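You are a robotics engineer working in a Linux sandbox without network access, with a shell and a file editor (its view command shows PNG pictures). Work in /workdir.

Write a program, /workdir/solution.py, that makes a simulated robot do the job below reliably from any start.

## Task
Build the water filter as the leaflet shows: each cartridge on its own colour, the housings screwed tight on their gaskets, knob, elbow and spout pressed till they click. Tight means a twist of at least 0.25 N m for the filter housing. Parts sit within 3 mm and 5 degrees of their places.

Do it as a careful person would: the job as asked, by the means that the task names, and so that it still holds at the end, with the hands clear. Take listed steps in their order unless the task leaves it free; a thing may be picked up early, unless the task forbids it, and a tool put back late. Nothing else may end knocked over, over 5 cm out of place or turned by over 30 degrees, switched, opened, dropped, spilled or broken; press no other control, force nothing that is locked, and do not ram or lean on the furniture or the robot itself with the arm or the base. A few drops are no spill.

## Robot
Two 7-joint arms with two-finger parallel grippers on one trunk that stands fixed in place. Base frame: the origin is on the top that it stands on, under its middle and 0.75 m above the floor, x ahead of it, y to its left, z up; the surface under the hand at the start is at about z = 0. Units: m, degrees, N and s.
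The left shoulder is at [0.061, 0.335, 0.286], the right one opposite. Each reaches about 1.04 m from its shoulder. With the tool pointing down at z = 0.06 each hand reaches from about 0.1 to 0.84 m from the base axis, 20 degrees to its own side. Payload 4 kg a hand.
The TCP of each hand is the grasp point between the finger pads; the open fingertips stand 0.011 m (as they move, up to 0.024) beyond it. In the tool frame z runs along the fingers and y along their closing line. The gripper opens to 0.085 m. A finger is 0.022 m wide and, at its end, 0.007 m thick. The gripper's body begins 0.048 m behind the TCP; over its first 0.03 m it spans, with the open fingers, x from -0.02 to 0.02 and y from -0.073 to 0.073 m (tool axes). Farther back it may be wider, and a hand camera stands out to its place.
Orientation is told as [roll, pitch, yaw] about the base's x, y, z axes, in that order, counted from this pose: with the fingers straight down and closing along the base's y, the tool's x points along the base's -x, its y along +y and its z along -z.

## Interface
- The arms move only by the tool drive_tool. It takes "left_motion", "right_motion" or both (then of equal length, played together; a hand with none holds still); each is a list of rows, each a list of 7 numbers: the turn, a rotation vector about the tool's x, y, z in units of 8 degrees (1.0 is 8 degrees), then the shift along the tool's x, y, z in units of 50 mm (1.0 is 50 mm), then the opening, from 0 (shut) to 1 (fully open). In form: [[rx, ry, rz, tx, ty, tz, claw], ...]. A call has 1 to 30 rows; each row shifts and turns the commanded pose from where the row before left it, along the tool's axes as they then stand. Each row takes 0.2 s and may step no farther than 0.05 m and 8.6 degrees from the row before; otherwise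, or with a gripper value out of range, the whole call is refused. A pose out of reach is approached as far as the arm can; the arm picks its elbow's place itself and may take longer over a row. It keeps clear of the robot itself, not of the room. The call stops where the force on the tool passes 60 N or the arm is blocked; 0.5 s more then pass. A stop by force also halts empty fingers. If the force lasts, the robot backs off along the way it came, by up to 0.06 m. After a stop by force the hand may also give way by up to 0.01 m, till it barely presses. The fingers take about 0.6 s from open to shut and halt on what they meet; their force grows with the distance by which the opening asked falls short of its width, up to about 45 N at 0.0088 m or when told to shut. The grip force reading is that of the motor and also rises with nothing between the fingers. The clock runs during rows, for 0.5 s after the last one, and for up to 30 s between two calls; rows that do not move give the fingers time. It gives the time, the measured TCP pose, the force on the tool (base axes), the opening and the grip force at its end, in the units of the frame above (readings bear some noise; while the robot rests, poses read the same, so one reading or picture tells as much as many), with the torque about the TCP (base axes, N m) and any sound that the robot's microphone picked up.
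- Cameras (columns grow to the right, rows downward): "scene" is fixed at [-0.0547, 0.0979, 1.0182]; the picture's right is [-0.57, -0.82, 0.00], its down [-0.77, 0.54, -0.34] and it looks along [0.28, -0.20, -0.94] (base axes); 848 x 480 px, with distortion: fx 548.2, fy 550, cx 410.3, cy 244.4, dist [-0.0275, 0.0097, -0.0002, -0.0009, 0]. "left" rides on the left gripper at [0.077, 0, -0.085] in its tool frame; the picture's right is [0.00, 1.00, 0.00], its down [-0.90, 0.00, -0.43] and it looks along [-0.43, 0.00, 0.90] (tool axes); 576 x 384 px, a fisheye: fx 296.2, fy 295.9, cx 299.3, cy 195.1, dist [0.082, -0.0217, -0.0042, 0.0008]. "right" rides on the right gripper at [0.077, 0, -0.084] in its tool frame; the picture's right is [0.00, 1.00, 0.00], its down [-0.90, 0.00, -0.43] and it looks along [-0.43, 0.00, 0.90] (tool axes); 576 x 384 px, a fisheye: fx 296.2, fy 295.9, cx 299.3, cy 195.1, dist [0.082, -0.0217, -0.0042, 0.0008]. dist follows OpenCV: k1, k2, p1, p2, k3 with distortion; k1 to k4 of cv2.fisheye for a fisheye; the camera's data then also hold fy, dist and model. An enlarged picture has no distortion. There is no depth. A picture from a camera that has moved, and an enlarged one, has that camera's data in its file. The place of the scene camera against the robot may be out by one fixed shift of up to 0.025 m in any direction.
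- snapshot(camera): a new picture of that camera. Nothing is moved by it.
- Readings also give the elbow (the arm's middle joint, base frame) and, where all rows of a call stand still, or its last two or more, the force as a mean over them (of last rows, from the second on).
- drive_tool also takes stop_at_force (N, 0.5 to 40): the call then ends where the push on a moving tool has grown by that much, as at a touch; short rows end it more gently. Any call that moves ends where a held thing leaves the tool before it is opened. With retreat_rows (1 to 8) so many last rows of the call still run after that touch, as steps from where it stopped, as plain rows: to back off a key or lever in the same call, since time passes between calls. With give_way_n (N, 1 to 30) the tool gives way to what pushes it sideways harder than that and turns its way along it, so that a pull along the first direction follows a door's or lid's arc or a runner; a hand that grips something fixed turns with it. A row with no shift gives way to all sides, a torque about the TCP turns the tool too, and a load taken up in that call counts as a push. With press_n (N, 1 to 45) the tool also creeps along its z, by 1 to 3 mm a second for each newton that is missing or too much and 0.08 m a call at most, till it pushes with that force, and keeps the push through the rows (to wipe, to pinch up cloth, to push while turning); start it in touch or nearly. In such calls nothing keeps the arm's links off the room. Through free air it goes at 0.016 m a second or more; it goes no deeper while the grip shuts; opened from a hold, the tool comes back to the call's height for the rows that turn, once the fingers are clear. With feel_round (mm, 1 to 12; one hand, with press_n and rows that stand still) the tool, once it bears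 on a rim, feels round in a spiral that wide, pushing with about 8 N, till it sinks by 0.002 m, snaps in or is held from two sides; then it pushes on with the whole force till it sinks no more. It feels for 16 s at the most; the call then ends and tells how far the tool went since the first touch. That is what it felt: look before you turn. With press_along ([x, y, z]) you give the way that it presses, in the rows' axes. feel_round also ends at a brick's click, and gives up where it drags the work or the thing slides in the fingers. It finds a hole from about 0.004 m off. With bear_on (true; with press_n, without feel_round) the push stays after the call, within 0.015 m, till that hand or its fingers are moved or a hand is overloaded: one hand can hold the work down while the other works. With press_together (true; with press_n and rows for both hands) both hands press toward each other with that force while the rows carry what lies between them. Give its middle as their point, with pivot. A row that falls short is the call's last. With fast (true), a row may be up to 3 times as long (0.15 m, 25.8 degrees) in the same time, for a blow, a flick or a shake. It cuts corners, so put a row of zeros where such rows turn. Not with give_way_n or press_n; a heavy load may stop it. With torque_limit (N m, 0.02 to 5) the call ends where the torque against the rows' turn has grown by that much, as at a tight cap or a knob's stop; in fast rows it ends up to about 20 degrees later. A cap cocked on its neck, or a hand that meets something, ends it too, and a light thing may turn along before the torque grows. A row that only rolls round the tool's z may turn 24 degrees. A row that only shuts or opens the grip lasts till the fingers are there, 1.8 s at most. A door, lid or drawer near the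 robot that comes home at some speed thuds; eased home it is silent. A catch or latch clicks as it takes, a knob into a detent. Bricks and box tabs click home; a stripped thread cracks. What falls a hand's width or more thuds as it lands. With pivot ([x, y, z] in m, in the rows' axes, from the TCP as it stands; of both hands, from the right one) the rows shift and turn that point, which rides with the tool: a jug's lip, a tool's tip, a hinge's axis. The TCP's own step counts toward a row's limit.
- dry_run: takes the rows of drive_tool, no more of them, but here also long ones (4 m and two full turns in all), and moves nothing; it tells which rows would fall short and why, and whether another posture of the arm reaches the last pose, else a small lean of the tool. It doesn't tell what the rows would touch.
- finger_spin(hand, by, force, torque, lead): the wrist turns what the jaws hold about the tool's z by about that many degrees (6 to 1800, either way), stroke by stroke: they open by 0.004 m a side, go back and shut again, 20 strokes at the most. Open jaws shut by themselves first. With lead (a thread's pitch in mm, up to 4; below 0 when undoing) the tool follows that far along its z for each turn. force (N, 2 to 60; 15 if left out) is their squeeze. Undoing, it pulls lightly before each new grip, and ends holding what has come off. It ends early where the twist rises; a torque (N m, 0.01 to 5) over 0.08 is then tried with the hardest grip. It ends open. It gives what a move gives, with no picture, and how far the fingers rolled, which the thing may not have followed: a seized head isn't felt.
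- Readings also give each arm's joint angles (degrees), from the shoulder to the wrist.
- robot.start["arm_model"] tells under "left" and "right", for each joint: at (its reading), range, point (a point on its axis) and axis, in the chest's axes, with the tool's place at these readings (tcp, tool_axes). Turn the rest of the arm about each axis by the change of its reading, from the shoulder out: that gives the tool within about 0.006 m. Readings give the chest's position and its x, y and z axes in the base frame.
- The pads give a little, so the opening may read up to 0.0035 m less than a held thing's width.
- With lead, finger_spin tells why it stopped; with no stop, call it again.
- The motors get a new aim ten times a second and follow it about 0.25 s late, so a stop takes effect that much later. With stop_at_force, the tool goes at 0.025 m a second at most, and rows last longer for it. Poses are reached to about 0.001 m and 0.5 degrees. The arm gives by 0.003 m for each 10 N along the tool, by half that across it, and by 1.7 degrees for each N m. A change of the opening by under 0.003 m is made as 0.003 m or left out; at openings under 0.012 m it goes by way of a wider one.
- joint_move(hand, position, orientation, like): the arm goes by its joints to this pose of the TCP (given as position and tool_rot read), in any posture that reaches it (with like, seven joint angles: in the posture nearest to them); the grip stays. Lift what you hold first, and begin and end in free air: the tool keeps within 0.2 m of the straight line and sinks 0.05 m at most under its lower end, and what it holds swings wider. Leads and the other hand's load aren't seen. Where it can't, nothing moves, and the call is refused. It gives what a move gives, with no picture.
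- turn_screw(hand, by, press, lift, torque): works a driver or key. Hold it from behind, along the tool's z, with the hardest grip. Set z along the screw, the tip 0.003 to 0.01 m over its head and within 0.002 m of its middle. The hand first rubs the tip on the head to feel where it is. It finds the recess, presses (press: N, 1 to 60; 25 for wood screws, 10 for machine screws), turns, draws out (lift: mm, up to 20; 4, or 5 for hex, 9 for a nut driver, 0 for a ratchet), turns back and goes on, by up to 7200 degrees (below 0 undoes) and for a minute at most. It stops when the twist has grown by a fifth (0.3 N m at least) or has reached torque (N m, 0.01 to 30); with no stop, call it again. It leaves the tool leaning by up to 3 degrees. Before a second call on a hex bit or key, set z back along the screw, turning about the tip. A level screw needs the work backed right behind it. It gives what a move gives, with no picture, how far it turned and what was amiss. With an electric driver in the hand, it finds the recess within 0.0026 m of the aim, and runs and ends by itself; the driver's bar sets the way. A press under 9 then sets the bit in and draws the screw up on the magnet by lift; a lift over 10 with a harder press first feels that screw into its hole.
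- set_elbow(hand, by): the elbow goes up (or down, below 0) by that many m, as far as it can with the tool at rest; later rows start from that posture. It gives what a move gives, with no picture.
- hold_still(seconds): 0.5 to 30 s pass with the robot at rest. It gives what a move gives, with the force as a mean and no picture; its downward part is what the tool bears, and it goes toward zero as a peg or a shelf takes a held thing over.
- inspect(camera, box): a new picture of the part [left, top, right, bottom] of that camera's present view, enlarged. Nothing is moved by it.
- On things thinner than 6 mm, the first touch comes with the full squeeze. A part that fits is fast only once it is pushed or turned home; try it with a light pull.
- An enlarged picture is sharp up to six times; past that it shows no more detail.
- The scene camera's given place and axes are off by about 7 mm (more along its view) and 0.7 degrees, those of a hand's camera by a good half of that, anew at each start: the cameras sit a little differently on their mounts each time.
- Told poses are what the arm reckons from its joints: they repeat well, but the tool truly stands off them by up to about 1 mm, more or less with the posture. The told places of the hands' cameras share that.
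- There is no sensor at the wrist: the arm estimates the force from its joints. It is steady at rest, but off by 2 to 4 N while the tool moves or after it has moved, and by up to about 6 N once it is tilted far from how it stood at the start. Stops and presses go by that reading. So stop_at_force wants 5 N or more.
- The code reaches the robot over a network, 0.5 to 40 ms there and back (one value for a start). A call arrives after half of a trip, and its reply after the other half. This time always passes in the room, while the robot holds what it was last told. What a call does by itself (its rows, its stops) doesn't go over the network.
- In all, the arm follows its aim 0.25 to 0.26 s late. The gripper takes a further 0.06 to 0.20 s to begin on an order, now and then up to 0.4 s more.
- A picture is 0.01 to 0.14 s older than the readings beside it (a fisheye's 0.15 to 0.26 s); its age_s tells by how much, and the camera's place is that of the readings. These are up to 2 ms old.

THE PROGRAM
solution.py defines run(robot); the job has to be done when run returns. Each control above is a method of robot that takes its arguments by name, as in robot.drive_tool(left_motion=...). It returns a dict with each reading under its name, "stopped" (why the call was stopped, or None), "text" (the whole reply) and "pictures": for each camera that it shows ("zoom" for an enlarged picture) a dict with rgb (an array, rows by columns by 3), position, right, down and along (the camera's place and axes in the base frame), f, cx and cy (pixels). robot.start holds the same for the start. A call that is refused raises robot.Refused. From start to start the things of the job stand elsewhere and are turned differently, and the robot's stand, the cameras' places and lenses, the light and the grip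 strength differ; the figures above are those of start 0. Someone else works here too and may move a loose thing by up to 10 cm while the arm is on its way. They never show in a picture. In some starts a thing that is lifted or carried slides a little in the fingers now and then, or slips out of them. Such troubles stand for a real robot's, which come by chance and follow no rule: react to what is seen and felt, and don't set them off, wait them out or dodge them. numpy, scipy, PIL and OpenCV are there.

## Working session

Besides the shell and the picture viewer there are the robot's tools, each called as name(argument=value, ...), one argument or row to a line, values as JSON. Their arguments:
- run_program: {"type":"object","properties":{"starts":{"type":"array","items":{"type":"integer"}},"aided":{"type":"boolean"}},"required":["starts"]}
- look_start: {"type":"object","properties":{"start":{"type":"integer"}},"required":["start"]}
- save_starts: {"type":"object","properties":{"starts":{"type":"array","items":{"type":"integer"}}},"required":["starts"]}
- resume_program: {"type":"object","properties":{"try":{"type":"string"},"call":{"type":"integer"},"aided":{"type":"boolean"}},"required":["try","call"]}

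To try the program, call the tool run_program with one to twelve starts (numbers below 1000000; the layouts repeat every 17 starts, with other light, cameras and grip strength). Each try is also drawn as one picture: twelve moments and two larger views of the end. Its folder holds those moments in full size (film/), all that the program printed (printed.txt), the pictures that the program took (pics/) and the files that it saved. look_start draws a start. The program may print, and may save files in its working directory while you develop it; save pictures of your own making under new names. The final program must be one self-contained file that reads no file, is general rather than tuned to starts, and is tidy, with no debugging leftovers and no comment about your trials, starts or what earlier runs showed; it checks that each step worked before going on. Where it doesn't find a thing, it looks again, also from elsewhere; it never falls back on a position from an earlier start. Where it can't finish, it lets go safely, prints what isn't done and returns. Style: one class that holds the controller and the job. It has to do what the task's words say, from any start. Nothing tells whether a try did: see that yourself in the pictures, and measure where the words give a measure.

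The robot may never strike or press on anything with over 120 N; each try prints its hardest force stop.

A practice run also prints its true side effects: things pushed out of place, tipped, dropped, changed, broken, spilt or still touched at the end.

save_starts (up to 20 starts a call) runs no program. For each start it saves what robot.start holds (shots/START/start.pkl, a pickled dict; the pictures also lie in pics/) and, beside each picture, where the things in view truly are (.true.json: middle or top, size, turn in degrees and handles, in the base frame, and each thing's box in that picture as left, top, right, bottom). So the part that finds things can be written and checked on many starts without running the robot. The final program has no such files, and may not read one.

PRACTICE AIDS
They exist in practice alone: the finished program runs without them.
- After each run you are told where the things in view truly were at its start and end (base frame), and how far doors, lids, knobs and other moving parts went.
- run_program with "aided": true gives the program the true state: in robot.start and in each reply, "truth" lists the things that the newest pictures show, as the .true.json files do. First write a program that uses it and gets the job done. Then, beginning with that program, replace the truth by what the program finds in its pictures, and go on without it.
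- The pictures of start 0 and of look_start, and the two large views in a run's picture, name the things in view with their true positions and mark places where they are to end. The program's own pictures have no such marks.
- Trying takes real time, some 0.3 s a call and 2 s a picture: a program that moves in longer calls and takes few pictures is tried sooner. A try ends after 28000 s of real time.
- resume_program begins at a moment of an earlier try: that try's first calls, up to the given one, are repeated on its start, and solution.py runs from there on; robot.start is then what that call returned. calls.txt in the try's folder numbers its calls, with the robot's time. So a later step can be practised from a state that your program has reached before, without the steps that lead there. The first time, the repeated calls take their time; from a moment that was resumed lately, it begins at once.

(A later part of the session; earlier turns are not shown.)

```bash
cd /workdir && sed -n 1,345p src/e_job.py
```

```text
class FilterBuilder:
    """The controller and the job. A step that goes wrong raises RuntimeError and is tried afresh."""

    def __init__(self, robot):
        self.robot, self.state = robot, dict(robot.start)
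        chest = frame(self.state["chest position"], np.array(self.state["chest axes"]).T)
        self.arms = {hand: arm_layout(self.state["arm_model"][hand], chest) for hand in HANDS}
        self.lenses = {hand: self.state["pictures"][hand] for hand in HANDS}
        self.mounts = {hand: inv(self.tool(hand)) @ camera_pose(self.lenses[hand]) for hand in HANDS}
        self.openings = dict.fromkeys(HANDS, FULL_OPENING)
        self.things = [new_thing(COLUMN, shift(*arm.shoulder[:2])) for arm in self.arms.values()]
        self.ground = surroundings(0.38, -0.15)
        self.base, self.load, self.neck_colours, self.last_seen = None, None, None, None
        self.failed_poses = []
        self.sounds = ""

    # ------------------------------------------------------------ moving

    def call(self, control, **arguments):
        try:
            self.state.update(getattr(self.robot, control)(**arguments))
        except self.robot.Refused as refusal:
            raise RuntimeError(f"{control} was refused: {refusal}")
        self.sounds += "".join(line for line in self.state["text"].splitlines() if line.startswith("heard"))
        if self.load:
            thing = self.load
            thing.pose = self.tool(thing.hand) @ thing.grip
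            if not self.holds(thing.hand, thing.width):
                self.forget(thing)
                self.release()
                raise RuntimeError("it slipped out of the fingers")

    def tool(self, hand):
        axes = Rotation.from_euler("xyz", self.state[hand + "_tool_rot"], degrees=True).as_matrix()
        return frame(self.state[hand + "_position"], axes) @ DOWN

    def rows(self, hand, rows, **options):
        """Plays rows of six numbers at the present opening, and tells why they were stopped, if they were."""
        motion = [[*map(float, row), self.openings[hand] / FULL_OPENING] for row in rows]
        self.call("drive_tool", **{hand + "_motion": motion}, **options)
        return self.state["stopped"]

    def drive(self, hand, goal, step=0.025, **options):
        """Moves the tool on a straight line."""
        start = self.tool(hand)
        spin, way = rotation_between(start, goal), goal[:3, 3] - start[:3, 3]
        count = int(np.clip(np.ceil(max(norm(way) / step, norm(spin) / 6)), 1, 30))
        axes = (start @ turn(spin / count, np.arange(count)))[:, :3, :3]
        return self.rows(hand, [[*spin / count / 8, *way @ now / count / 0.05] for now in axes], **options)

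    def settle(self, hand, goal, within=0.0007):
        """Goes to a pose that is near and free, and corrects what the arm falls short."""
        for _ in range(3):
            tool = self.tool(hand)
            if distance(tool, goal) < within and norm(rotation_between(tool, goal)) < 800 * within:
                return
            if self.drive(hand, goal):
                raise RuntimeError(self.state["stopped"])
        if distance(self.tool(hand), goal) > within + 0.002:
            self.failed_poses.append(goal)
            raise RuntimeError(f"the {hand} hand falls short")

    def lower(self, hand, goal):
        """Goes down between things, ready to stop at a touch."""
        for _ in range(2):
            if not self.drive(hand, goal, step=0.005, stop_at_force=8):
                return
        if distance(self.tool(hand), goal) > 0.002:
            self.failed_poses.append(goal)
            raise RuntimeError(f"the {hand} hand met something")

    def rise(self, hand, height):
        self.drive(hand, shift(z=height) @ self.tool(hand), step=0.012)

    def set_fingers(self, hand, opening):
        if opening != self.openings[hand]:
            self.openings[hand] = opening
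            self.rows(hand, np.zeros((3, 6)))

    def cross(self, hand, goal):
        """Goes up as far as needed, across by the joints, and down to the goal."""
        arm, start, heights = self.arms[hand], self.tool(hand), self.relief(self.load)[-1]
        cloud = hand_cloud(self.state[hand + "_gripper_width"])
        if self.load and self.load.hand == hand:
            cloud = np.vstack([cloud, body(self.load.kind, self.load.grip)[::11]])

        def free(route):
            points = apply(arm_forward(arm, np.linspace(route[:-1], route[1:], 60))[2], cloud)
            return (points[..., 2] > np.maximum(heights[cells(points)], TRAY_RIM + MARGINS[-1])).all()

        swivels = posture(arm, np.array([start, goal]))[1]
        for level, tucked in sorted(product(np.arange(0.06, 0.52, 0.02), (0, 1)), key=lambda way: way[0] + 0.13 * way[1]):
            (first, last), room = arm_inverse(arm, raised(np.array([start, goal]), level), swivels)
            route = [first, tuck(arm, (first + last) / 2, level), last] if tucked else [first, last]
            if room[1] > -5 and (room[0] > -10 or level < start[2, 3]) and free(route):
                self.settle(hand, raised(start, level), 0.01)
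                route[0] = np.array(self.state[hand + "_joint angles"])
                if free(route):
                    break
        else:
            self.failed_poses.append(goal)
            raise RuntimeError(f"there is no free way for the {hand} hand")
        for first, last in zip(route, route[1:]):
            self.swing(hand, first, last)
        self.settle(hand, goal, 0.005)

    def swing(self, hand, first, last):
        """Goes from one posture to another, in legs that keep the tool near the straight line."""
        arm = self.arms[hand]
        path = arm_forward(arm, np.linspace(first, last, 30))[2][:, :3, 3]
        bow = abs(path - np.linspace(path[0], path[-1], 30)).max()
        legs = 1 + int(max(bow / 0.12, (path[[0, -1], 2].min() - path[:, 2].min()) / 0.03))
        for joints in np.linspace(first, last, legs + 1)[1:]:
            pose = arm_forward(arm, joints)[2]
            self.call("joint_move", hand=hand, position=pose[:3, 3].tolist(), like=joints.tolist(),
                      orientation=Rotation.from_matrix((pose @ DOWN)[:3, :3]).as_euler("xyz", degrees=True).tolist())
            if self.state["stopped"]:
                raise RuntimeError(self.state["stopped"])

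    def park(self, hand):
        if distance(self.tool(hand), RESTS[hand]) > 0.02:
            self.cross(hand, RESTS[hand])

    def travel(self, hand, goal):
        self.park(HANDS[hand == "left"])
        self.cross(hand, goal)

    # ------------------------------------------------------------ planning

    def relief(self, handled=None, at=None):
        """Height maps of all but the handled thing, grown by each margin. The base's socket at a pose is left out."""
        heights = self.ground.copy()
        for thing in self.things:
            if thing is not handled:
                points = body(thing.kind, thing.pose)
                if at is not None and (thing is self.base or thing.seat is not None):
                    points = points[norm(points[:, :2] - at[:2, 3], axis=1) > 0.026]
                np.maximum.at(heights, cells(points), points[:, 2])
        discs = (cv2.getStructuringElement(cv2.MORPH_ELLIPSE, (2 * round(margin / CELL) + 1,) * 2) for margin in MARGINS)
        return [cv2.dilate(heights, disc) + margin for disc, margin in zip(discs, MARGINS)]

    def strain(self, hand, tools, width, relief):
        """What it costs to come down on these tool poses; infinite if they are out of reach or blocked."""
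        shape, tools = tools.shape[:-2], tools.reshape(-1, 4, 4)
        other, tilt = HANDS[hand == "left"], 180 - lean(tools)
        arm_line = np.linspace(self.arms[hand].shoulder, tools[:, :3, 3], 12)
        apart = np.minimum(norm((arm_line - self.arms[other].shoulder)[..., :2], axis=-1).min(0) - 0.15,
                           norm((arm_line - RESTS[other][:3, 3])[..., :2], axis=-1).min(0) - 0.2)
        cost = np.maximum(1 - apart / 0.08, 0) + (tilt / 40) ** 2 + 4 * abs(tools[:, 2, 1])
        cost[(apart < 0) | (tilt > 80) | (abs(tools[:, 2, 1]) > 0.55)] = np.inf
        cost[np.isfinite(cost)] += posture(self.arms[hand], tools[np.isfinite(cost)])[0]
        for failed in self.failed_poses:
            alike = (tools[:, :3, :3] * failed[:3, :3]).sum((1, 2)) > 2.9
            cost += 3 * (alike & (norm(tools[:, :2, 3] - failed[:2, 3], axis=1) < 0.02))
        usable = np.isfinite(cost)
        points = apply(tools[usable], hand_cloud(width))
        under, lowest = cells(points), points[..., 2].min(-1)
        for heights, penalty in zip(relief, PENALTIES):
            cost[usable] += np.where((points[..., 2] < heights[under]).any(-1), penalty, 0)
        cost[usable] += np.where(lowest < -0.0015, np.inf, 150 * np.maximum(TRAY_RIM + 0.001 - lowest, 0))
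        return cost.reshape(shape)

    def grasp_costs(self, thing, pose):
        """The strain of a thing's grasps at this pose, by hand, family, style and spin."""
        relief = self.relief(thing, pose)
        costs = np.array([[self.strain(hand, pose @ family.poses, family.width, relief) + family.cramp
                           for family in thing.kind.grasps] for hand in HANDS])
        if thing.kind is GASKET:  # one that hangs on something is taken by its high side
            heights = (pose @ GASKET.grasps[0].poses @ shift(z=fingertip(0)))[..., 2, 3]
            costs += 800 * np.maximum(heights.max() - heights - 0.002, 0)
        return costs

    def plan(self, thing, goal, spots=()):
        """The cheapest grasp that takes a thing to the goal, if given, and by way of one of the spots, if given."""
        kind, take = thing.kind, self.grasp_costs(thing, thing.pose)
        put = None if goal is None else self.grasp_costs(thing, goal).min(-1, keepdims=True)
        ways = [(take + (np.inf if goal is None else put), None)]
        for rest in [UPRIGHT, *kind.rests[1:]][kind is SPOUT:]:
            for pose in rest_poses(kind, [rest], np.reshape(spots, (-1, 3)), np.inf):
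                there = self.grasp_costs(thing, pose).min(-1, keepdims=True)
                ways.append((take + there + 4 + (lean(rest) > 45) + (0 if goal is None else (there + put).min()), pose))
        costs, stop = min(ways, key=lambda way: way[0].min())
        hand, family, style, spin = np.unravel_index(costs.argmin(), costs.shape)
        return Record(cost=costs.min(), thing=thing, stop=stop, hand=HANDS[hand], width=kind.grasps[family].width,
                      grasp=kind.grasps[family].poses[style, spin])

    def choose(self, things, goal):
        """A plan for one of the things: straight to the goal, with a regrasp, or first moving a neighbour away."""
        plan = min((self.plan(thing, goal) for thing in things), key=lambda plan: plan.cost)
        if plan.cost > 14:
            spots = self.bare_spots()
            plan = min((self.plan(thing, goal, spots) for thing in things), key=lambda plan: plan.cost)
            here = middle(plan.thing.kind, plan.thing.pose)
            for other in sorted(self.loose(*PARTS), key=lambda other: norm(middle(other.kind, other.pose) - here))[1:]:
                if np.isinf(plan.cost) and norm(middle(other.kind, other.pose) - here) < 0.13:
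                    plan = self.plan(other, None, [spot for spot in spots if norm(spot - here) > 0.15])
        if np.isinf(plan.cost):
            raise RuntimeError("there is no way to bring it to its seat")
        return plan

    # ------------------------------------------------------------ looking

    def look(self, hand, centre, radius):
        """An enlarged picture of a ball round the centre, veiled by the hand's own fingers."""
        self.call("hold_still", seconds=0.5)
        tool, lens = self.tool(hand), self.lenses[hand]
        local = apply(inv(tool @ self.mounts[hand]), centre)
        angle = np.arccos(local[2] / norm(local))
        at = (lens["cx"], lens["cy"]) + lens["f"] * (angle + lens["dist"][0] * angle ** 3) * local[:2] / norm(local[:2])
        size = int(np.clip(2.1 * lens["f"] * radius / norm(local), 96, 340))
        corner = np.clip(at - size / 2, 0, np.array(lens["rgb"].shape[1::-1]) - size).astype(int)
        picture = self.robot.inspect(camera=hand, box=[*corner.tolist(), *(corner + size).tolist()])["pictures"]["zoom"]
        view = make_view(picture, tool @ self.mounts[hand])
        view.tool = tool
        hide_behind(view, tool, gripper_pieces(self.state[hand + "_gripper_width"]))
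        return view

    def veiled(self, view, subject=None):
        """The view, also veiled by all known things but its subject."""
        view = Record(**{**vars(view), "veil": view.veil.copy()})
        for thing in self.things:
            if thing is not subject:
                hide_behind(view, thing.pose, thing.kind.pieces)
        return view

    def overlook(self, hand, spot, bearing=0, away=0.44):
        """Brings the hand's camera over a spot, turned by a bearing if it can be, and takes a picture."""
        aside = np.array([0, 25, -25, 50, -50, 90, -90])[:, None]
        tools = turn(Z, heading(spot - self.arms[hand].shoulder) + 180 + bearing + aside) @ turn(
            Y, np.array([11, 0, 25, -12, 40])) @ DOWN
        tools[..., :3, 3] = spot - apply(tools, self.mounts[hand][:3, 3] + away * np.array([-0.29, 0, 0.957]))
        cost = self.strain(hand, tools, FULL_OPENING, self.relief(self.load)) + abs(aside) / 25 + np.arange(5) / 4
        if not np.isfinite(cost.min()):
            return None
        self.travel(hand, tools.reshape(-1, 4, 4)[cost.argmin()])
        if not self.load:
            self.set_fingers(hand, FULL_OPENING)
        return self.look(hand, spot, 0.48 * away)

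    def missing(self, kind):
        return kind.count - sum(thing.kind is kind for thing in self.things)

    def loose(self, *kinds):
        return [thing for kind in kinds for thing in self.things if thing.kind is kind and thing.seat is None]

    def bare_spots(self):
        """A few places where the pictures show nothing but table or tray."""
        spots, heights = [], self.relief()[-1]
        for station in STATIONS:
            view = self.overlook(nearer_hand(station), station)
            if view:
                places = lattice((0.14, -0.62, 0), (0.5, 0.3, 0), 0.01)
                room = sample(bare_room(view), pixels(view, places)[None])[0] * view.camera[2, 3] / view.f
                for place in places[np.argsort(-room)[:np.sum(room > 0.055)]]:
                    if heights[cells(place)] < 0 and all(norm(place - spot) > 0.12 for spot in spots):
                        spots.append(place)
            if len(spots) > 3:
                break
        return spots

    def detect(self, views, kind, rests):
        """Adds the things of a kind that show in the newest view, resting in one of these ways."""
        places = lattice((-0.12, -0.8, 0.003), (0.62, 0.46, 0.003), kind.step)
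        places = places[in_picture(views[-1], places) & (self.ground[cells(places)] < 0.04)]
        places[(abs(apply(inv(self.base.pose), places)[:, :2]) < (0.14, 0.065)).all(1), 2] = DECK + 0.003
        for rest in rests:
            if not self.missing(kind):
                return
            shown = [self.veiled(view) for view in views]
            for score, pose in search(shown, kind, rest_poses(kind, [rest], places, kind.step)):
                if score > kind.sure and self.missing(kind) and not clashes(kind, pose, self.things):
                    self.things.append(new_thing(kind, pose))
                    core = apply(pose, np.outer(np.linspace(0.01, 0.06, 9), Z))
                    self.things[-1].colour = colour_at(shown[-1], core)

    def survey(self, near=None):
        """Looks for all missing parts: at first standing as usual, then also fallen over."""
        stations = STATIONS if near is None else [near * (1, 1, 0), *STATIONS[np.argsort(norm(STATIONS - near, axis=1))]]
        for bearing in (0, 70, -70):
            views = []
            for spot in stations:
                if not any(map(self.missing, PARTS)):
                    return
                view = self.overlook(nearer_hand(spot), spot, bearing)
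                if view:
                    views.append(view)
                    for kind in PARTS:
                        self.detect(views, kind, kind.rests if bearing or near is not None else kind.rests[:kind.usual])
        if any(map(self.missing, PARTS)):
            raise RuntimeError("not found: " + ", ".join(kind.name for kind in PARTS if self.missing(kind)))

    def find_base(self, hand, near):
        """Looks for the base, with whatever is on it, and returns the view that shows it."""
        kind = self.base.kind if self.base else BASE
        for step in ((0, 0, 0), (0, -0.12, 0), (0, 0.14, 0), (0.08, 0, 0), (0, 0.3, 0)):
            view = self.overlook(hand, near + step)
            if view:
                if self.load and self.load.hand == hand:
                    hide_behind(view, self.load.pose, self.load.kind.pieces)
                places = (near + step) * (1, 1, 0) + lattice((-0.16, -0.16, 0), (0.16, 0.16, 0), kind.step)
                for score, pose in search([view], kind, rest_poses(kind, kind.rests, places, kind.step))[:1]:
                    if score > kind.sure:
                        if not self.base:
                            self.base = new_thing(kind, pose)
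                            self.things.append(self.base)
                        self.move_base(pose)
                        return view
        raise RuntimeError("the base isn't found")

    def move_base(self, pose):
        self.base.pose = pose
        for thing in self.things:
            if thing.seat is not None:
                thing.pose = pose @ thing.seat

    def calibrate(self, hand):
        """Finds how the hand's camera really sits, from its own fingers and from views all round the base."""
        self.set_fingers(hand, FULL_OPENING)
        sights = [(self.look(hand, apply(self.tool(hand), pad[:, :3].mean(0)), 0.026), pad) for pad in FINGERS]
        for view, _ in sights:
            view.veil[3:-3, 3:-3] = 9
        tools = self.tool(hand) @ shift(*lattice([-0.012] * 3, [0.012] * 3, 0.001).T)
        seen = tools[sum(match([view], pad[::2], tools, 0.0012) for view, pad in sights).argmax()]
        self.mounts[hand] = mount = inv(seen) @ self.tool(hand) @ self.mounts[hand]
        views = [self.find_base(hand, self.base.pose[:3, 3] if self.base else np.array([0.34, -0.14, 0]))]
        self.ground = surroundings(body(BASE, self.base.pose)[:, 0].max() + 0.012, self.base.pose[1, 3])
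        views += filter(None, (self.overlook(hand, middle(BASE, self.base.pose), way, 0.34) for way in (110, -110)))

        def place(unknowns):
            to_camera, base = inv(moved(mount, unknowns[:6])), moved(self.base.pose, unknowns[6:12])
            return 2 * [to_camera] + [to_camera @ inv(shift(*error) @ view.tool) @ base
                                      for view, error in zip(views, unknowns[12:].reshape(-1, 3))]

        sigma = [*[0.003] * 3, *[0.008] * 3, 0.005, 0.005, 0.0007, 0.002, 0.002, 0.02, *[0.0003] * 3 * len(views)]
        spans = np.geomspace([0.001] * 2 + [0.008] * len(views), [0.0004] * 2 + [0.0007] * len(views), 11)
        unknowns = adjust(sights + [(view, BASE.wires) for view in views], place, sigma, spans)
        self.mounts[hand] = moved(mount, unknowns[:6])
        self.move_base(moved(self.base.pose, unknowns[6:12]))
        for view in views:
            view.camera = view.tool @ self.mounts[hand]
        if min(match([view], BASE.wires, self.base.pose, 0.002)[0] for view in views[1:]) < 0.3:
            raise RuntimeError(f"the {hand} camera's views of the base don't agree")
        self.neck_colours = [colour_at(views[-1], placed(self.base.pose @ neck, ring(0.031, 0.01))[:, :3])
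```

```bash
cd /workdir && sed -n 346,700p src/e_job.py
```

```text
                             for neck in NECKS]

    def follow(self, thing, view, reach=0.01):
        """Measures a resting thing afresh, and tells whether it shows within reach of where it was."""
        kind, centre = thing.kind, shift(*middle(thing.kind, thing.pose))
        spins = np.array([0] if kind.round and lean(thing.pose) < 30 else [0] if thing is self.base else [0, -8, 8])
        poses = (shift(*lattice((-reach, -reach, 0), (reach, reach, 0), 0.002).T)[:, None]
                 @ centre @ turn(Z, spins) @ inv(centre) @ thing.pose)
        wires = outline(kind, thing.pose)
        wires = wires[in_picture(view, apply(thing.pose, wires[:, :3]))]
        score, pose = best_fit(self.veiled(view, thing), wires, poses, (0.003, 0.003, *kind.play, 5))
        if score < SHOWS:
            return False
        thing.pose = pose
        self.move_base(self.base.pose)
        return True

    def follow_load(self, view):
        """Measures how the held thing sits in the fingers; it may have slid down or swung between them."""
        thing, view = self.load, self.veiled(view, self.load)
        view.camera, down = self.mounts[thing.hand], -view.tool[2, :3]
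        points = np.vstack(thing.kind.pieces)
        pinch = points[norm(apply(thing.grip, points) - (fingertip(thing.width) - 0.008) * Z, axis=1).argmin()]
        if thing.kind is GASKET:
            slips, sigma = turn(X, np.arange(-15, 16, 3)), (0.001, 0.0005, 0.0002, 4, 1.5, 2)
        else:
            slips = shift(*np.outer(np.arange(-0.002, 0.021, 0.002), down).T)
            sigma = (0.001, 0.0005, 0.001, 1, 2, 1)
        pivot = shift(*apply(thing.grip, pinch))
        slipped = pivot @ slips[:, None] @ turn(Y, np.arange(-16, 17, 2)) @ inv(pivot) @ thing.grip
        fits = [best_fit(view, outline(thing.kind), poses, sigma, pinch) for poses in (thing.grip, slipped)]
        score, grip = fits[int(fits[1][0] > fits[0][0] + 0.06)]
        if score < SHOWS:
            raise RuntimeError(f"the {thing.kind.name} doesn't show in the hand")
        thing.grip, thing.pose = grip, view.tool @ grip

    def forget(self, thing):
        self.things = [other for other in self.things if other is not thing]
        self.last_seen = middle(thing.kind, thing.pose)

    def examine(self, thing, hand, seat):
        """Looks at the base and at a part that was let go over a seat."""
        kind = thing.kind
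        view = self.look(hand, middle(kind, thing.pose), 0.075)
        self.follow(self.base, view, 0.004)
        heights = np.arange(kind.home, kind.mouth + 0.004, 0.002)
        poses = shift(z=heights - self.offset(thing, seat)[2, 3]) @ thing.pose
        if kind is GASKET:
            stuck = turn(Z, np.arange(0, 360, 30)[:, None]) @ shift(z=heights[3:-2]) @ turn(Y, 9)
            poses = self.base.pose @ seat @ np.vstack([shift(z=heights), *stuck])
        score, pose = best_fit(self.veiled(view, thing), kind.wires, poses, (0.001, 0.001, 0.002, 3, 3, 3))
        if score < SHOWS:
            self.forget(thing)
            raise RuntimeError(f"the {kind.name} doesn't show on its seat")
        thing.pose = pose

    # ------------------------------------------------------------ handling

    def holds(self, hand, width):
        return -0.004 < self.state[hand + "_gripper_width"] - width < 0.003

    def straddle(self, thing, hand, grasp, width):
        """Brings the open fingers down round a thing, looking at it before and after."""
        kind = thing.kind
        points = body(kind, thing.pose)
        lift = shift(z=points[:, 2].max() + 0.015 - apply(thing.pose @ grasp, hand_cloud(width))[:, 2].min())
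        radius = 0.02 + norm(points - middle(kind, thing.pose), axis=1).max()
        self.travel(hand, lift @ thing.pose @ grasp)
        self.set_fingers(hand, width + kind.room)
        for above, reach in ((True, 0.012), (False, 0.004)):
            if not self.follow(thing, self.look(hand, middle(kind, thing.pose), radius), reach):
                self.forget(thing)
                raise RuntimeError(f"the {kind.name} isn't where it was")
            self.settle(hand, (lift if above else UPRIGHT) @ thing.pose @ grasp)
            if above:
                self.lower(hand, thing.pose @ grasp)

    def pick(self, plan):
        thing, hand, kind = plan.thing, plan.hand, plan.thing.kind
        self.straddle(thing, hand, plan.grasp, plan.width)
        if kind is GASKET:  # the fingertips go down to what it lies on
            self.drive(hand, shift(z=-0.002) @ self.tool(hand), step=0.001, stop_at_force=6)
        self.set_fingers(hand, kind.squeeze)
        if not self.holds(hand, plan.width):
            self.failed_poses.append(self.tool(hand))
            self.set_fingers(hand, plan.width + kind.room)
            raise RuntimeError("the fingers missed it")
        grip = inv(self.tool(hand)) @ thing.pose
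        off = apply(grip, plan.grasp[:3, 3])
        thing.grip = shift(y=-off[1], z=-off[2] - 0.0006 if kind is GASKET else 0) @ grip
        thing.hand, thing.width, thing.origin, self.load = hand, plan.width, thing.pose, thing
        if self.drive(hand, shift(z=0.03) @ self.tool(hand), step=0.005, stop_at_force=20):
            self.release()
            raise RuntimeError("it doesn't come up")
        if kind.snaps and lean(thing.origin) < 10 and thing.origin[2, 3] < 0.01:
            self.things.append(new_thing(HOLDER, thing.origin))

    def release(self):
        thing, self.load = self.load, None
        self.set_fingers(thing.hand, thing.width + thing.kind.room)

    def best_spin(self, goal):
        """How the held thing, if it is round, is best turned about its axis to be put at a pose."""
        thing = self.load
        spins = turn(Z, np.arange(0, 360, 5) if thing.kind.round else np.zeros(1))
        cost = self.strain(thing.hand, goal @ spins @ inv(thing.grip), thing.width, self.relief(thing, goal))
        if not np.isfinite(cost.min()):
            raise RuntimeError(f"the {thing.kind.name} can't be put there as it is held")
        return spins[cost.argmin()]

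    def set_down(self, pose):
        """Puts the held thing down on the table or a tray."""
        thing, hand = self.load, self.load.hand
        self.travel(hand, shift(z=0.04) @ pose @ inv(thing.grip))
        self.follow_load(self.look(hand, middle(thing.kind, thing.pose), 0.075))
        self.settle(hand, shift(z=0.03) @ pose @ inv(thing.grip))
        self.drive(hand, shift(z=-0.004) @ pose @ inv(thing.grip), step=0.002, stop_at_force=6)
        self.release()

    def offset(self, thing, seat):
        """A thing's pose as seen from a seat."""
        return inv(self.base.pose @ seat) @ thing.pose

    def insert(self, seat):
        """Lines the held part up over its seat, lets it in and, if it snaps, presses it home."""
        thing, hand, kind = self.load, self.load.hand, self.load.kind
        spin = self.best_spin(self.base.pose @ seat @ shift(z=kind.mouth if kind is GASKET else kind.home))

        def tool_at(height):
            return self.base.pose @ seat @ shift(z=height) @ spin @ inv(thing.grip)

        self.travel(hand, tool_at(kind.hover))
        for height, radius in ((kind.hover, 0.11), (kind.mouth + 0.007, 0.07)):
            if height < kind.hover:
                self.lower(hand, tool_at(height))
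            view = self.look(hand, apply(self.base.pose @ seat, (DECK + middle(kind, thing.pose)[2]) / 2 * Z), radius)
            self.follow_load(view)
            if not self.follow(self.base, view, 0.006):
                self.find_base(hand, self.base.pose[:3, 3])
                raise RuntimeError("the base has moved")
            self.settle(hand, tool_at(height))
        if kind is GASKET:
            self.hook(hand, self.base.pose @ seat @ shift(z=RIM), tool_at(RIM))
        else:
            self.sounds = ""
            self.drive(hand, tool_at((THREAD_START if kind is HOUSING else kind.home) - 0.001), step=0.001,
                       stop_at_force=7)
            if self.offset(thing, seat)[2, 3] > kind.mouth - 0.0022:
                self.rows(hand, np.zeros((2, 6)), press_n=10, feel_round=4,
                          press_along=(-self.tool(hand)[2, :3]).tolist())
                if self.offset(thing, seat)[2, 3] > kind.mouth - 0.0022:
                    raise RuntimeError(f"the {kind.name} doesn't go in")
            if kind.snaps:
                thing.fast = self.press(hand, tool_at(kind.home - 0.002)[2, 3])
        self.release()
        self.rise(hand, 0.03)
        self.examine(thing, hand, seat)

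    def hook(self, hand, rim, level):
        """Dips the gasket's far side behind a neck's rim and draws it up to the neck, so that it can drop over it.

        At the tool pose level the gasket would lie right on the rim.
        """
        near = rim @ turn(Z, heading((inv(rim) @ level)[:3, 3])) @ shift(x=0.024)
        for along, height in ((-0.0012, 0.0035), (-0.0012, 0.0015), (0.001, 0.001), (0.001, -0.001)):
            self.drive(hand, near @ shift(x=along, z=height) @ turn(Y, -4.5) @ inv(near) @ level, step=0.002)

    def press(self, hand, floor):
        """Pushes straight down, harder and harder, till something clicks; then takes the push off again."""
        def push():
            return self.state[hand + "_contact_force"][2]

        for _ in range(25):
            if "snap" in self.sounds or "click" in self.sounds or push() > 50 or self.tool(hand)[2, 3] < floor:
                break
            if self.drive(hand, shift(z=-0.0015) @ self.tool(hand), step=0.001):
                break
        for _ in range(4):
            if push() > 7:
                self.rise(hand, push() / 3500)
        return "snap" in self.sounds or "click" in self.sounds

    def push_home(self, thing, seat):
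        """Presses on a part's top with the shut fingertips."""
        kind = thing.kind
        tips = shift(z=kind.top) @ turn(Z, ROUND) @ turn(Y, np.array([[0], [-12], [12]])) @ DOWN @ shift(z=-fingertip(0))
        relief = self.relief(thing, thing.pose)
        cost = np.array([self.strain(hand, thing.pose @ tips, 0, relief) for hand in HANDS])
        hand, style, spin = np.unravel_index(cost.argmin(), cost.shape)
        hand, tip = HANDS[hand], tips[style, spin]
        self.travel(hand, shift(z=0.02) @ thing.pose @ tip)
        self.set_fingers(hand, 0)
        self.examine(thing, hand, seat)
        self.settle(hand, shift(z=0.008) @ thing.pose @ tip)
        self.sounds = ""
        self.drive(hand, shift(z=-0.003) @ thing.pose @ tip, step=0.001, stop_at_force=7)
        thing.fast = self.press(hand, self.tool(hand)[2, 3] - 0.02)
        self.rise(hand, 0.03)
        self.set_fingers(hand, 0.05)
        self.examine(thing, hand, seat)

    def strip_down(self, thing, seat):
        """Pushes a gasket that is stuck on a neck down to the deck, with a fingertip on either side of the neck."""
        opening = 0.051
        tips = turn(Z, ROUND) @ DOWN @ shift(z=-fingertip(opening))

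        def tools_at(height):
            return self.base.pose @ seat @ shift(z=height) @ tips

        relief = self.relief(thing, self.base.pose @ seat)
        cost = np.array([self.strain(hand, tools_at(DECK + 0.013), opening, relief) + (hand != thing.hand)
                         + 15 * abs(tools_at(0)[:, :3, 0] @ thing.pose[:3, 2]) for hand in HANDS])
        hand, spin = np.unravel_index(cost.argmin(), cost.shape)
        hand = HANDS[hand]
        self.travel(hand, tools_at(RIM + 0.02)[spin])
        self.set_fingers(hand, opening)
        self.examine(thing, hand, seat)
        self.settle(hand, tools_at(RIM + 0.007)[spin])
        self.drive(hand, tools_at(DECK + 0.003)[spin], step=0.002, stop_at_force=10)
        self.rise(hand, 0.04)
        self.examine(thing, hand, seat)

    def tighten(self, thing, seat):
        """Screws a housing down from above, stroke by stroke, till it resists twice."""
        relief, strokes = self.relief(thing, thing.pose), []
        thing.pose = frame(thing.pose[:3, 3], self.base.pose[:3, :3])
        width = HOUSING.grasps[0].width
        grips = grasps(width, [0.074], [0], ROUND).poses[0]
        for hand in HANDS:
            rolls = arm_inverse(self.arms[hand], thing.pose @ grips)[0][:, 6] * self.arms[hand].sense[6]
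            usable = (self.strain(hand, thing.pose @ grips, width, relief) < 4) & (abs(rolls) < 130)
            order = np.argsort(rolls)
            for good, run in groupby(order, key=usable.__getitem__):
                run = list(run)
                if good:
                    strokes.append((10 * (len(run) - 1) + (hand == thing.hand), hand, run[0]))
        if not strokes or max(strokes)[0] < 40:
            raise RuntimeError("there is no room to turn the housing")
        sweep, hand, first = max(strokes)
        self.straddle(thing, hand, grips[first], width)
        start, turned, stops = self.tool(hand), 0, 0
        while stops < 2 and turned < 2000:
            self.set_fingers(hand, 0)
            if not self.holds(hand, width):
                raise RuntimeError("the fingers missed the housing")
            before, pace = self.state[hand + "_joint angles"][6], 1.5 if stops else 10
            stopped = self.rows(hand, [[0, 0, pace / 8, 0, 0, 0]] * (sweep // 10), press_n=8, torque_limit=0.4)
            angle = abs(self.state[hand + "_joint angles"][6] - before)
            stops = 0 if not stopped else stops + 1 if angle < 12 else 1
            turned += angle
            self.set_fingers(hand, width + 0.01)
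            if stops < 2:
                count = 1 + int(angle / 20)
                self.rows(hand, [[0, 0, -angle / count / 8, 0, 0, 0]] * count)
                self.settle(hand, shift(z=-min(turned / 360 * PITCH, THREAD_START - HOUSING.home)) @ start)
        thing.fast = stops == 2
        self.rise(hand, 0.03)
        self.examine(thing, hand, seat)

    # ------------------------------------------------------------ the job

    def entered(self, thing, seat):
        """Whether a part is in its socket, if perhaps not all the way."""
        pose = self.offset(thing, seat)
        return norm(pose[:2, 3]) < 0.003 and pose[2, 3] < thing.kind.mouth - 0.001 and lean(pose) < 12

    def seated(self, thing, seat):
        pose, kind = self.offset(thing, seat), thing.kind
        return (norm(pose[:2, 3]) < 0.0025 and abs(pose[2, 3] - kind.home) < 0.0025 and lean(pose) < 4.5
                and (kind.round or abs(heading(pose[:, 0])) < 4.5)
                and (thing.fast or not (kind.snaps or kind is HOUSING)))

    def candidates(self, kind, seat):
        """The loose parts that may go on a seat: for a cartridge, the one whose colour matches the neck's."""
        loose = self.loose(kind)
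        if kind is not CARTRIDGE:
            return [thing for thing in loose if norm(self.offset(thing, seat)[:2, 3]) < 0.04] or loose
        first = [neck is seat for neck in NECKS].index(True)
        return min(permutations(loose), key=lambda order: sum(
            norm(thing.colour - colour) for thing, colour in zip(order, self.neck_colours[first:])))[:1]

    def attempt(self, kind, seat, tries):
        """One go at fitting a part, from whatever state the last one left."""
        if not self.load and any(map(self.missing, PARTS)):
            self.survey(self.last_seen)
        begun = self.entered if kind.snaps or kind is HOUSING or kind is GASKET and tries % 2 == 0 else self.seated
        thing = self.load or next((thing for thing in self.candidates(kind, seat) if begun(thing, seat)), None)
        if not thing:
            goal = self.base.pose @ seat @ shift(z=kind.mouth if kind is GASKET else kind.home)
            plan = self.choose(self.candidates(kind, seat), goal)
            thing = plan.thing
            self.pick(plan)
            if plan.stop is not None:
                self.set_down(plan.stop @ self.best_spin(plan.stop))
                return False
        if self.load:
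            self.insert(seat)
        if self.entered(thing, seat) and not self.seated(thing, seat):
            if kind is HOUSING:
                self.tighten(thing, seat)
            elif kind is GASKET:
                self.strip_down(thing, seat)
            elif kind.snaps:
                self.push_home(thing, seat)
        if not self.seated(thing, seat):
            raise RuntimeError(f"the {kind.name} doesn't sit right")
        thing.seat = inv(self.base.pose) @ thing.pose
        wires = self.base.kind.wires
        if kind is not GASKET:
            covered = norm(wires[:, :2] - seat[:2, 3], axis=1) < (0.026 if kind is HOUSING else 0.02)
            self.base.kind = Record(**{**vars(BASE), "wires": wires[~covered], "contrasts": [], "sure": 0.3})
        return True

    def install(self, kind, seat):
        for tries in range(8):
            try:
                if self.attempt(kind, seat, tries):
                    return
            except RuntimeError as trouble:
                print(f"{kind.name}: {trouble}")
        raise RuntimeError(f"the {kind.name} couldn't be fitted")

    def prepare(self):
        for hand in HANDS:
            self.park(HANDS[hand == "left"])
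            self.calibrate(hand)

    def build(self):
        steps = [(ELBOW, INLET), (KNOB, STEM), *((kind, neck) for kind in (GASKET, CARTRIDGE) for neck in NECKS),
                 *((HOUSING, NECKS[index]) for index in (1, 0, 2)), (SPOUT, OUTLET)]
        try:
            self.prepare()
            while steps:
                self.install(*steps[0])
                steps.pop(0)
        except RuntimeError as trouble:
            print(f"Stopped, as {trouble}. Not done:", ", ".join(kind.name for kind, _ in steps))
        for hand in HANDS:
            self.park(hand)


def run(robot):
    FilterBuilder(robot).build()
```

```bash
cd /workdir && for f in dev/debug.py dev/tools.py dev/t2.py dev/t3.py dev/mk.sh dev/lg.sh dev/ed.py dev/r.sh dev/fits.py; do echo "## $f"; cat $f; done; ls runs | tail -20
```

```text
## dev/debug.py


# ======== development logging ========
import pickle as _pk, traceback as _tb, time as _tm
np.set_printoptions(precision=4, suppress=True, linewidth=250)
_LOG = open('log.txt', 'w'); _S = Record(n=0, last='', name='', job=None, fits=[], pics=0)
def _p(*a): print('%6.1f' % _S.job.state['time_s'], *a, file=_LOG, flush=True)
def _ps(p): return '(%.1f %.1f %.1f|%.1f %.1f %.1f)' % (*p[:3, 3] * 1e3, *Rotation.from_matrix(p[:3, :3]).as_rotvec(degrees=True))
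def _draw(view, model, pose, text):
    im = view.rgb[:, :, ::-1].astype(np.uint8).copy(); q = project(view, model, inv(view.camera) @ pose)
    for u in q.at[0][q.seen[0]]: cv2.circle(im, (int(u[0] * 16), int(u[1] * 16)), 16, (0, 255, 255), -1, cv2.LINE_AA, 4)
    _S.n += 1; cv2.putText(im, '%d %s' % (_S.n, text), (5, 22), 0, .7, (255, 255, 255), 2); cv2.imwrite('fit%03d.jpg' % _S.n, im)
_bf = best_fit
def best_fit(view, model, poses, sigma, pivot=None):
    s, p = _bf(view, model, poses, sigma, pivot); name = _S.name
    _draw(view, model, p, '%s %.2f' % (name, s)); _S.prev = _S.last; _S.last = '#%d %.2f' % (_S.n, s)
    _S.fits.append(dict(n=_S.n, pic=view.pic, name=name, camera=view.camera, tool=view.tool, pose=p, score=s, veil=cv2.imencode('.png', np.uint16(np.minimum(view.veil, 6) * 1e4))[1], model=model.astype(np.float32), prior=poses.reshape(-1,4,4)[len(poses.reshape(-1,4,4))//2]))
    return s, p
def _wrap(name, before=None, after=None):
    f = getattr(FilterBuilder, name)
    def g(self, *a, **k):
        _S.job = self; c = before(self, *a, **k) if before else None
        r = f(self, *a, **k)
        if after: after(self, r, c, *a, **k)
        return r
    setattr(FilterBuilder, name, g)
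def _call(J, r, c, control, **k):
    st = J.state; h = k.get('hand') or ('left' if 'left_motion' in k else 'right' if 'right_motion' in k else None)
    if not h: return
    ex = [l[:260] for l in st['text'].split('\n') if not l.startswith(('left', 'right', 'time_s', 'chest', 'stops so', 'stopped in'))]
    o = {a: b for a, b in k.items() if a in ('stop_at_force', 'press_n', 'feel_round')}
    _p('      .', control[0], h[0], len(k.get(h + '_motion', [])), (np.array(st[h + '_position']) * 1e3).round(1).tolist(), 'F', st[h + '_contact_force'], 'T', st[h + '_ft_torque'][2], 'w', st[h + '_gripper_width'], 'q', [round(st[h + '_joint angles'][i]) for i in (2, 6)], *o.values(), (st['stopped'] or '')[:110], *ex)
_oc = FilterBuilder.call
def _nc(J, control, **k):
    _S.job = J; rb = J.robot
    class P:
        Refused = rb.Refused
        def __getattr__(s, n):
            def f(**kk):
                J.robot = rb; r = getattr(rb, n)(**kk); J.state.update(r); _call(J, r, None, control, **k); return r
            return f
    J.robot = P()
    try: return _oc(J, control, **k)
    finally: J.robot = rb
FilterBuilder.call = _nc
def _look(J, r, c, *a, **k): _S.pics += 1; r.pic = _S.pics
_wrap('look', after=_look)
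def _nm(t): _S.name = t.kind.name; return t
_wrap('follow', lambda J, t, *a: _nm(t).pose, lambda J, r, c, t, *a: _p('   follow', t.kind.name, _S.last, r, 'd', _ps(frame(middle(t.kind, t.pose) - middle(t.kind, c), t.pose[:3, :3] @ c[:3, :3].T))))
_wrap('follow_load', lambda J, v: _nm(J.load).grip, lambda J, r, c, v: _p('   load', _S.prev, _S.last, 'd', _ps(frame(J.load.grip[:3, 3] - c[:3, 3], J.load.grip[:3, :3] @ c[:3, :3].T))))
_wrap('examine', lambda J, t, *a: _nm(t), after=lambda J, r, c, t, h, seat, *a: _p('   examine', _S.last, _ps(J.offset(t, seat)), 'lean %.1f' % lean(J.offset(t, seat)), t.fast))
_wrap('settle', after=lambda J, r, c, h, g, w=.0007: w < .001 and _p('      . settled', _ps(inv(g) @ J.tool(h))))
_wrap('detect', lambda J, *a: len(J.things), lambda J, r, c, v, k, *a: [(_p('  found', k.name, middle(k, t.pose), 'lean %d' % lean(t.pose), '%.2f' % likeness([J.veiled(x, t) for x in v], k, t.pose), t.colour if k is CARTRIDGE else '')) for t in J.things[c:]])
_wrap('calibrate', lambda J, h: J.mounts[h], lambda J, r, c, h: _p('calibrated', h, _ps(inv(c) @ J.mounts[h]), 'base', _ps(J.base.pose), np.round(np.float64(J.neck_colours), 2).tolist()))
_wrap('choose', after=lambda J, r, *a: _p('  plan', r.thing.kind.name, r.hand, 'cost %.1f tilt %d w %.3f' % (r.cost, 180 - lean(r.thing.pose @ r.grasp), r.width), middle(r.thing.kind, r.thing.pose), 'lean %d' % lean(r.thing.pose), '' if r.stop is None else 'via ' + _ps(r.stop)))
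_wrap('install', lambda J, k, s: _p('INSTALL', k.name))
for _n in ('insert', 'tighten', 'push_home', 'strip_down', 'survey', 'find_base', 'set_down'): _wrap(_n, lambda J, *a, _n=_n, **k: _p('  ' + _n))
_wrap('press', after=lambda J, r, *a: _p('   press', r))
_print = print
def print(*a, **k):
    _print(*a, **k)
    if 'file' not in k: _p('!!', *a)
def run(robot):
    J = _S.job = FilterBuilder(robot)
    if ONLY:
        inst = J.install; J.install = lambda k, s: k.name in ONLY and inst(k, s)
    try: J.build()
    except Exception: _p(_tb.format_exc()); _print('crashed')
    _p('END cpu %d' % _tm.process_time())
    _pk.dump(_S.fits, open('fits.pkl', 'wb'))
## dev/tools.py
import pickle,json,glob,sys,os
np.set_printoptions(precision=4,suppress=True,linewidth=200)
def load(run):
    V=pickle.load(open(f'{run}/views.pkl','rb')); out=[]
    for f,v in zip(sorted(glob.glob(f'{run}/pics/*_zoom.png')),V):
        j=json.load(open(f[:-4]+'.json')); j['rgb']=cv2.imread(f)[:,:,::-1]
        w=make_view(j,v['read']@v.get('mount',v['nominal'])); w.file=f; w.info=v; w.tool=v['read']; w.hand=v['hand']; hide_behind(w,w.tool,gripper_pieces(v['opening'])); out.append(w)
    return out
def draw(view,model,pose,im=None,col=(0,255,255),r=12):
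    im=view.rgb[:,:,::-1].astype(np.uint8).copy() if im is None else im
    p=project(view,model,inv(view.camera)@pose); at,seen=p.at,p.seen
    for u in at[0][seen[0]]: cv2.circle(im,(int(u[0]*16),int(u[1]*16)),r,col,-1,cv2.LINE_AA,4)
    return im
def sheet(ims,nc,sc=1,out='pics/a.png'):
    ims=[cv2.resize(i,None,fx=sc,fy=sc,interpolation=cv2.INTER_AREA) for i in ims]
    ims+= [ims[0]*0]*(-len(ims)%nc)
    cv2.imwrite(out,np.vstack([np.hstack(ims[i:i+nc]) for i in range(0,len(ims),nc)]))
def onplane(view,u,pose,axis,val):
    c=inv(pose)@view.camera; d=c[:3,:3]@np.append((np.array(u,float)-view.centre)/view.f,1)
    return c[:3,3]+d*(val-c[axis,3])/d[axis]
def truth(s):
    th={}
    for c in ('scene','left','right'):
        for o in json.load(open(f'/workdir/shots/{s}/pics/000_{c}.true.json'))['things']: th[(o['name'],tuple(o['centre']))]=o
    return list(th.values())
def told(f,corr=np.zeros(6)):
    j=json.load(open(f[:-4]+'.json')); j['rgb']=cv2.imread(f)[:,:,::-1]
    v=make_view(j,camera_pose(j)@moved(np.eye(4),corr)); v.file=f; return v
def fitdims(views,build,g,pose,psig,free,spans,gsig=0.002):
    """build(g)->model ; pose may be list per view"""
    K=list(free); x=np.zeros(6+len(K)); sig=np.r_[np.maximum(psig,1e-7),[gsig]*len(K)]
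    def M(x): return build({**g,**{k:g[k]+d for k,d in zip(K,x[6:])}}),moved(pose,x[:6])
    for span in spans:
        J,O,W,S=[],[],[],[]
        ms=[M(x+e) for e in 1e-6*np.eye(len(x)+1,len(x),-1)]
        for v in views:
            pr=[(q.at,q.tangents,q.depth,q.seen) for q in (project(v,m,inv(v.camera)@p) for m,p in ms)]
            at,t,d,seen=[a[0] for a in pr[0]]; u=np.flatnonzero(seen)
            if getattr(v,'mask',None) is not None: u=u[v.mask[at[u,1].astype(int),at[u,0].astype(int)]==0]
            if len(u)<5: continue
            n=t[u,::-1]*[1,-1]/norm(t[u],axis=1,keepdims=True); w=max(span*v.f/np.median(d[u]),2)
            o,wt=nearest_edges(v,at[u],n,w)
            J.append(np.array([((p[0][0][u]-at[u])*n).sum(1)/1e-6 for p in pr[1:]]).T); O.append(o); W.append(wt); S.append(np.full(len(u),w))
        J,O,W,S=map(np.concatenate,(J,O,W,S)); st=np.zeros(len(x))
        for part in (1,.7,.5,.35,.25,.25):
            tr=W/(1+((O-J@st)/(part*S))**2)**2/(0.4*S)**2
            st=np.linalg.solve(J.T@(tr[:,None]*J)+np.diag(sig**-2),J.T@(tr*O)-x/sig**2)
        x+=st
    print('share %.2f'%np.mean((W>.2)&(abs(O-J@st)<.6*S)),'pose',(x[:3]*1e3).round(2),np.degrees(x[3:6]).round(2),{k:round(float(g[k]+d)*1e3,2) for k,d in zip(K,x[6:])})
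    return M(x)
def fitview(run,n):
    run='/workdir/runs/'+run
    F=next(f for f in pickle.load(open(f'{run}/fits.pkl','rb')) if f['n']==n)
    f=sorted(glob.glob(f'{run}/pics/*_zoom.png'))[F['pic']-1]
    j=json.load(open(f[:-4]+'.json')); j['rgb']=cv2.imread(f)[:,:,::-1]
    v=make_view(j,F['camera']); v.tool=F['tool']; v.veil=cv2.imdecode(F['veil'],-1).astype(np.float32)/1e4; v.F=F; v.file=f
    return v
## dev/t2.py
def build(g):
    lo=g['lo']+0.002
    corner = edge((0.007, 0.007, lo), (0.007, 0.007, 0.036), X, Y, 6, 0.002)
    nose = placed(shift(z=g['nz']) @ turn(X, -90), tube((0, 0, 0.010), (0, 0, 0.021), g['nr'], 6),
                  ring(g['n1'], g['nr'], count=16), ring(g['n2'], 0.005, count=12))
    m=[nose, *(placed(turn(Z, 90 * k), corner) for k in range(4)),
                      rectangle(0.007, 0.007, 0.036, 1, 6, 0.002), rectangle(0.007, 0.007, lo, -1, 6, 0.002)]
    if HELD: m+=[tube((0,0,.002),(0,0,.012),g['sr'],6),ring(g['foot'],g['sr'],up=-1,count=20)]
    return np.vstack(m)
g=dict(lo=0.018,nz=0.029,nr=0.0073,n1=0.0216,n2=0.0256,sr=0.0065,foot=0.)
ims=[]
for run,n,HELD in [('015_start7',2,0),('015_start3',2,0),('015_start7',5,1),('015_start3',5,1),('015_start7',3,1),('015_start4',5,1)]:
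    v=fitview(run,n)
    m,p=fitdims([v],build,g,v.F['pose'],[.002]*3+[.03]*3,['lo','nz','nr','n1','n2']+['sr','foot']*HELD,np.geomspace(.0015,.0004,8),0.001)
    ims.append(draw(v,m,p)[100:476,100:476])
sheet(ims,3,1.4)
## dev/t3.py
def refine2(views, model, pose, sigma, span, slack):
    pivot = shift(*model[:, :3].mean(0))
    def pose_at(step): return moved(pose @ pivot, step[:6]) @ inv(pivot)
    def place(step):
        seen=[inv(v.camera)@pose_at(step) for v in views]
        return [shift(*(s*(p@pivot)[:3,3]))@p for s,p in zip(step[6:],seen)]
    x=adjust([(v,model) for v in views],place,[*sigma[:3],*np.radians(sigma[3:]),*[slack]*len(views)],np.geomspace(span,.0005,7))
    return pose_at(x),x[6:]
import re
for run in ['013_start7','015_start7','015_start1','015_start3','015_start4','017_start7','017_start3','017_start4']:
    L=open(f'runs/{run}/log.txt').read().split('\n'); bz=[float(re.search(r'base \(\S+ \S+ (\S+)\|',l)[1]) for l in L if 'calibrated' in l]
    prev=None; cnt={}
    for l in L:
        if ' plan ' in l: hand=l.split()[3]
        m=re.search(r'follow (elbow|knob|cartridge|gasket|housing) #(\d+) \S+ True',l)
        if not m: continue
        n=int(m[2])
        if prev==n-1:
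            K={k.name:k for k in PARTS}[m[1]]; vs=[fitview(run,n-1),fitview(run,n)]; p=vs[1].F['pose']
            if p[2,3]>0.02: continue
            q,s=refine2(vs,K.wires,p,(.005,.005,.005,.5,.5,3),.0015,.03)
            print(run,hand[0],m[1],'base z',bz[hand=='right'],'single %.1f %.1f'%(vs[0].F['pose'][2,3]*1e3,p[2,3]*1e3),'two %.1f'%(q[2,3]*1e3),(s*100).round(1))
        prev=n
## dev/mk.sh
#!/bin/bash
# dev/mk.sh final | dev/mk.sh [only kinds...]
cd /workdir
if [ "$1" = final ]; then cat src/[a-e]_*.py > solution.py; else (cat src/[a-e]_*.py dev/debug.py; echo "ONLY='$*'.split()") > solution.py; fi
python3 -m pyflakes solution.py 2>/dev/null | head; python3 -c "import runpy,os;os.chdir('/tmp');runpy.run_path('/workdir/solution.py')"
## dev/lg.sh
#!/bin/bash
# dev/lg.sh RUN [from-regex] : compact log
grep -v "      \. " /workdir/runs/$1/log.txt | awk -v p="${2:-.}" '$0~p{f=1} f' | cut -c1-170
## dev/ed.py
import re,sys
def sub(path,*pairs):
    s=open(path).read()
    for a,b in zip(pairs[::2],pairs[1::2]):
        assert s.count(a)==1,(s.count(a),a)
        s=s.replace(a,b)
    open(path,'w').write(s)
## dev/r.sh
#!/bin/bash
cd /workdir; cat src/[a-e]_*.py dev/tools.py $1 > /tmp/_t.py; shift; python3 /tmp/_t.py "$@"
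## dev/fits.py
import sys,cv2,numpy as np
run=sys.argv[1]; ns=sys.argv[3:]; nc=int(sys.argv[2])
ims=[cv2.resize(cv2.imread(f'{run}/fit{int(n):03d}.jpg'),(1600//max(nc,3),)*2,interpolation=cv2.INTER_AREA) for n in ns]
ims+=[ims[0]*0]*(-len(ims)%nc)
cv2.imwrite('/workdir/pics/a.png',np.vstack([np.hstack(ims[i:i+nc]) for i in range(0,len(ims),nc)]))
010_start15
010_start8
011_start0
011_start11
011_start15
011_start8
012_start18
012_start21
012_start26
012_start29
013_start7
014_start7
015_start1
015_start3
015_start4
015_start7
016_start2
017_start3
017_start4
017_start7
```

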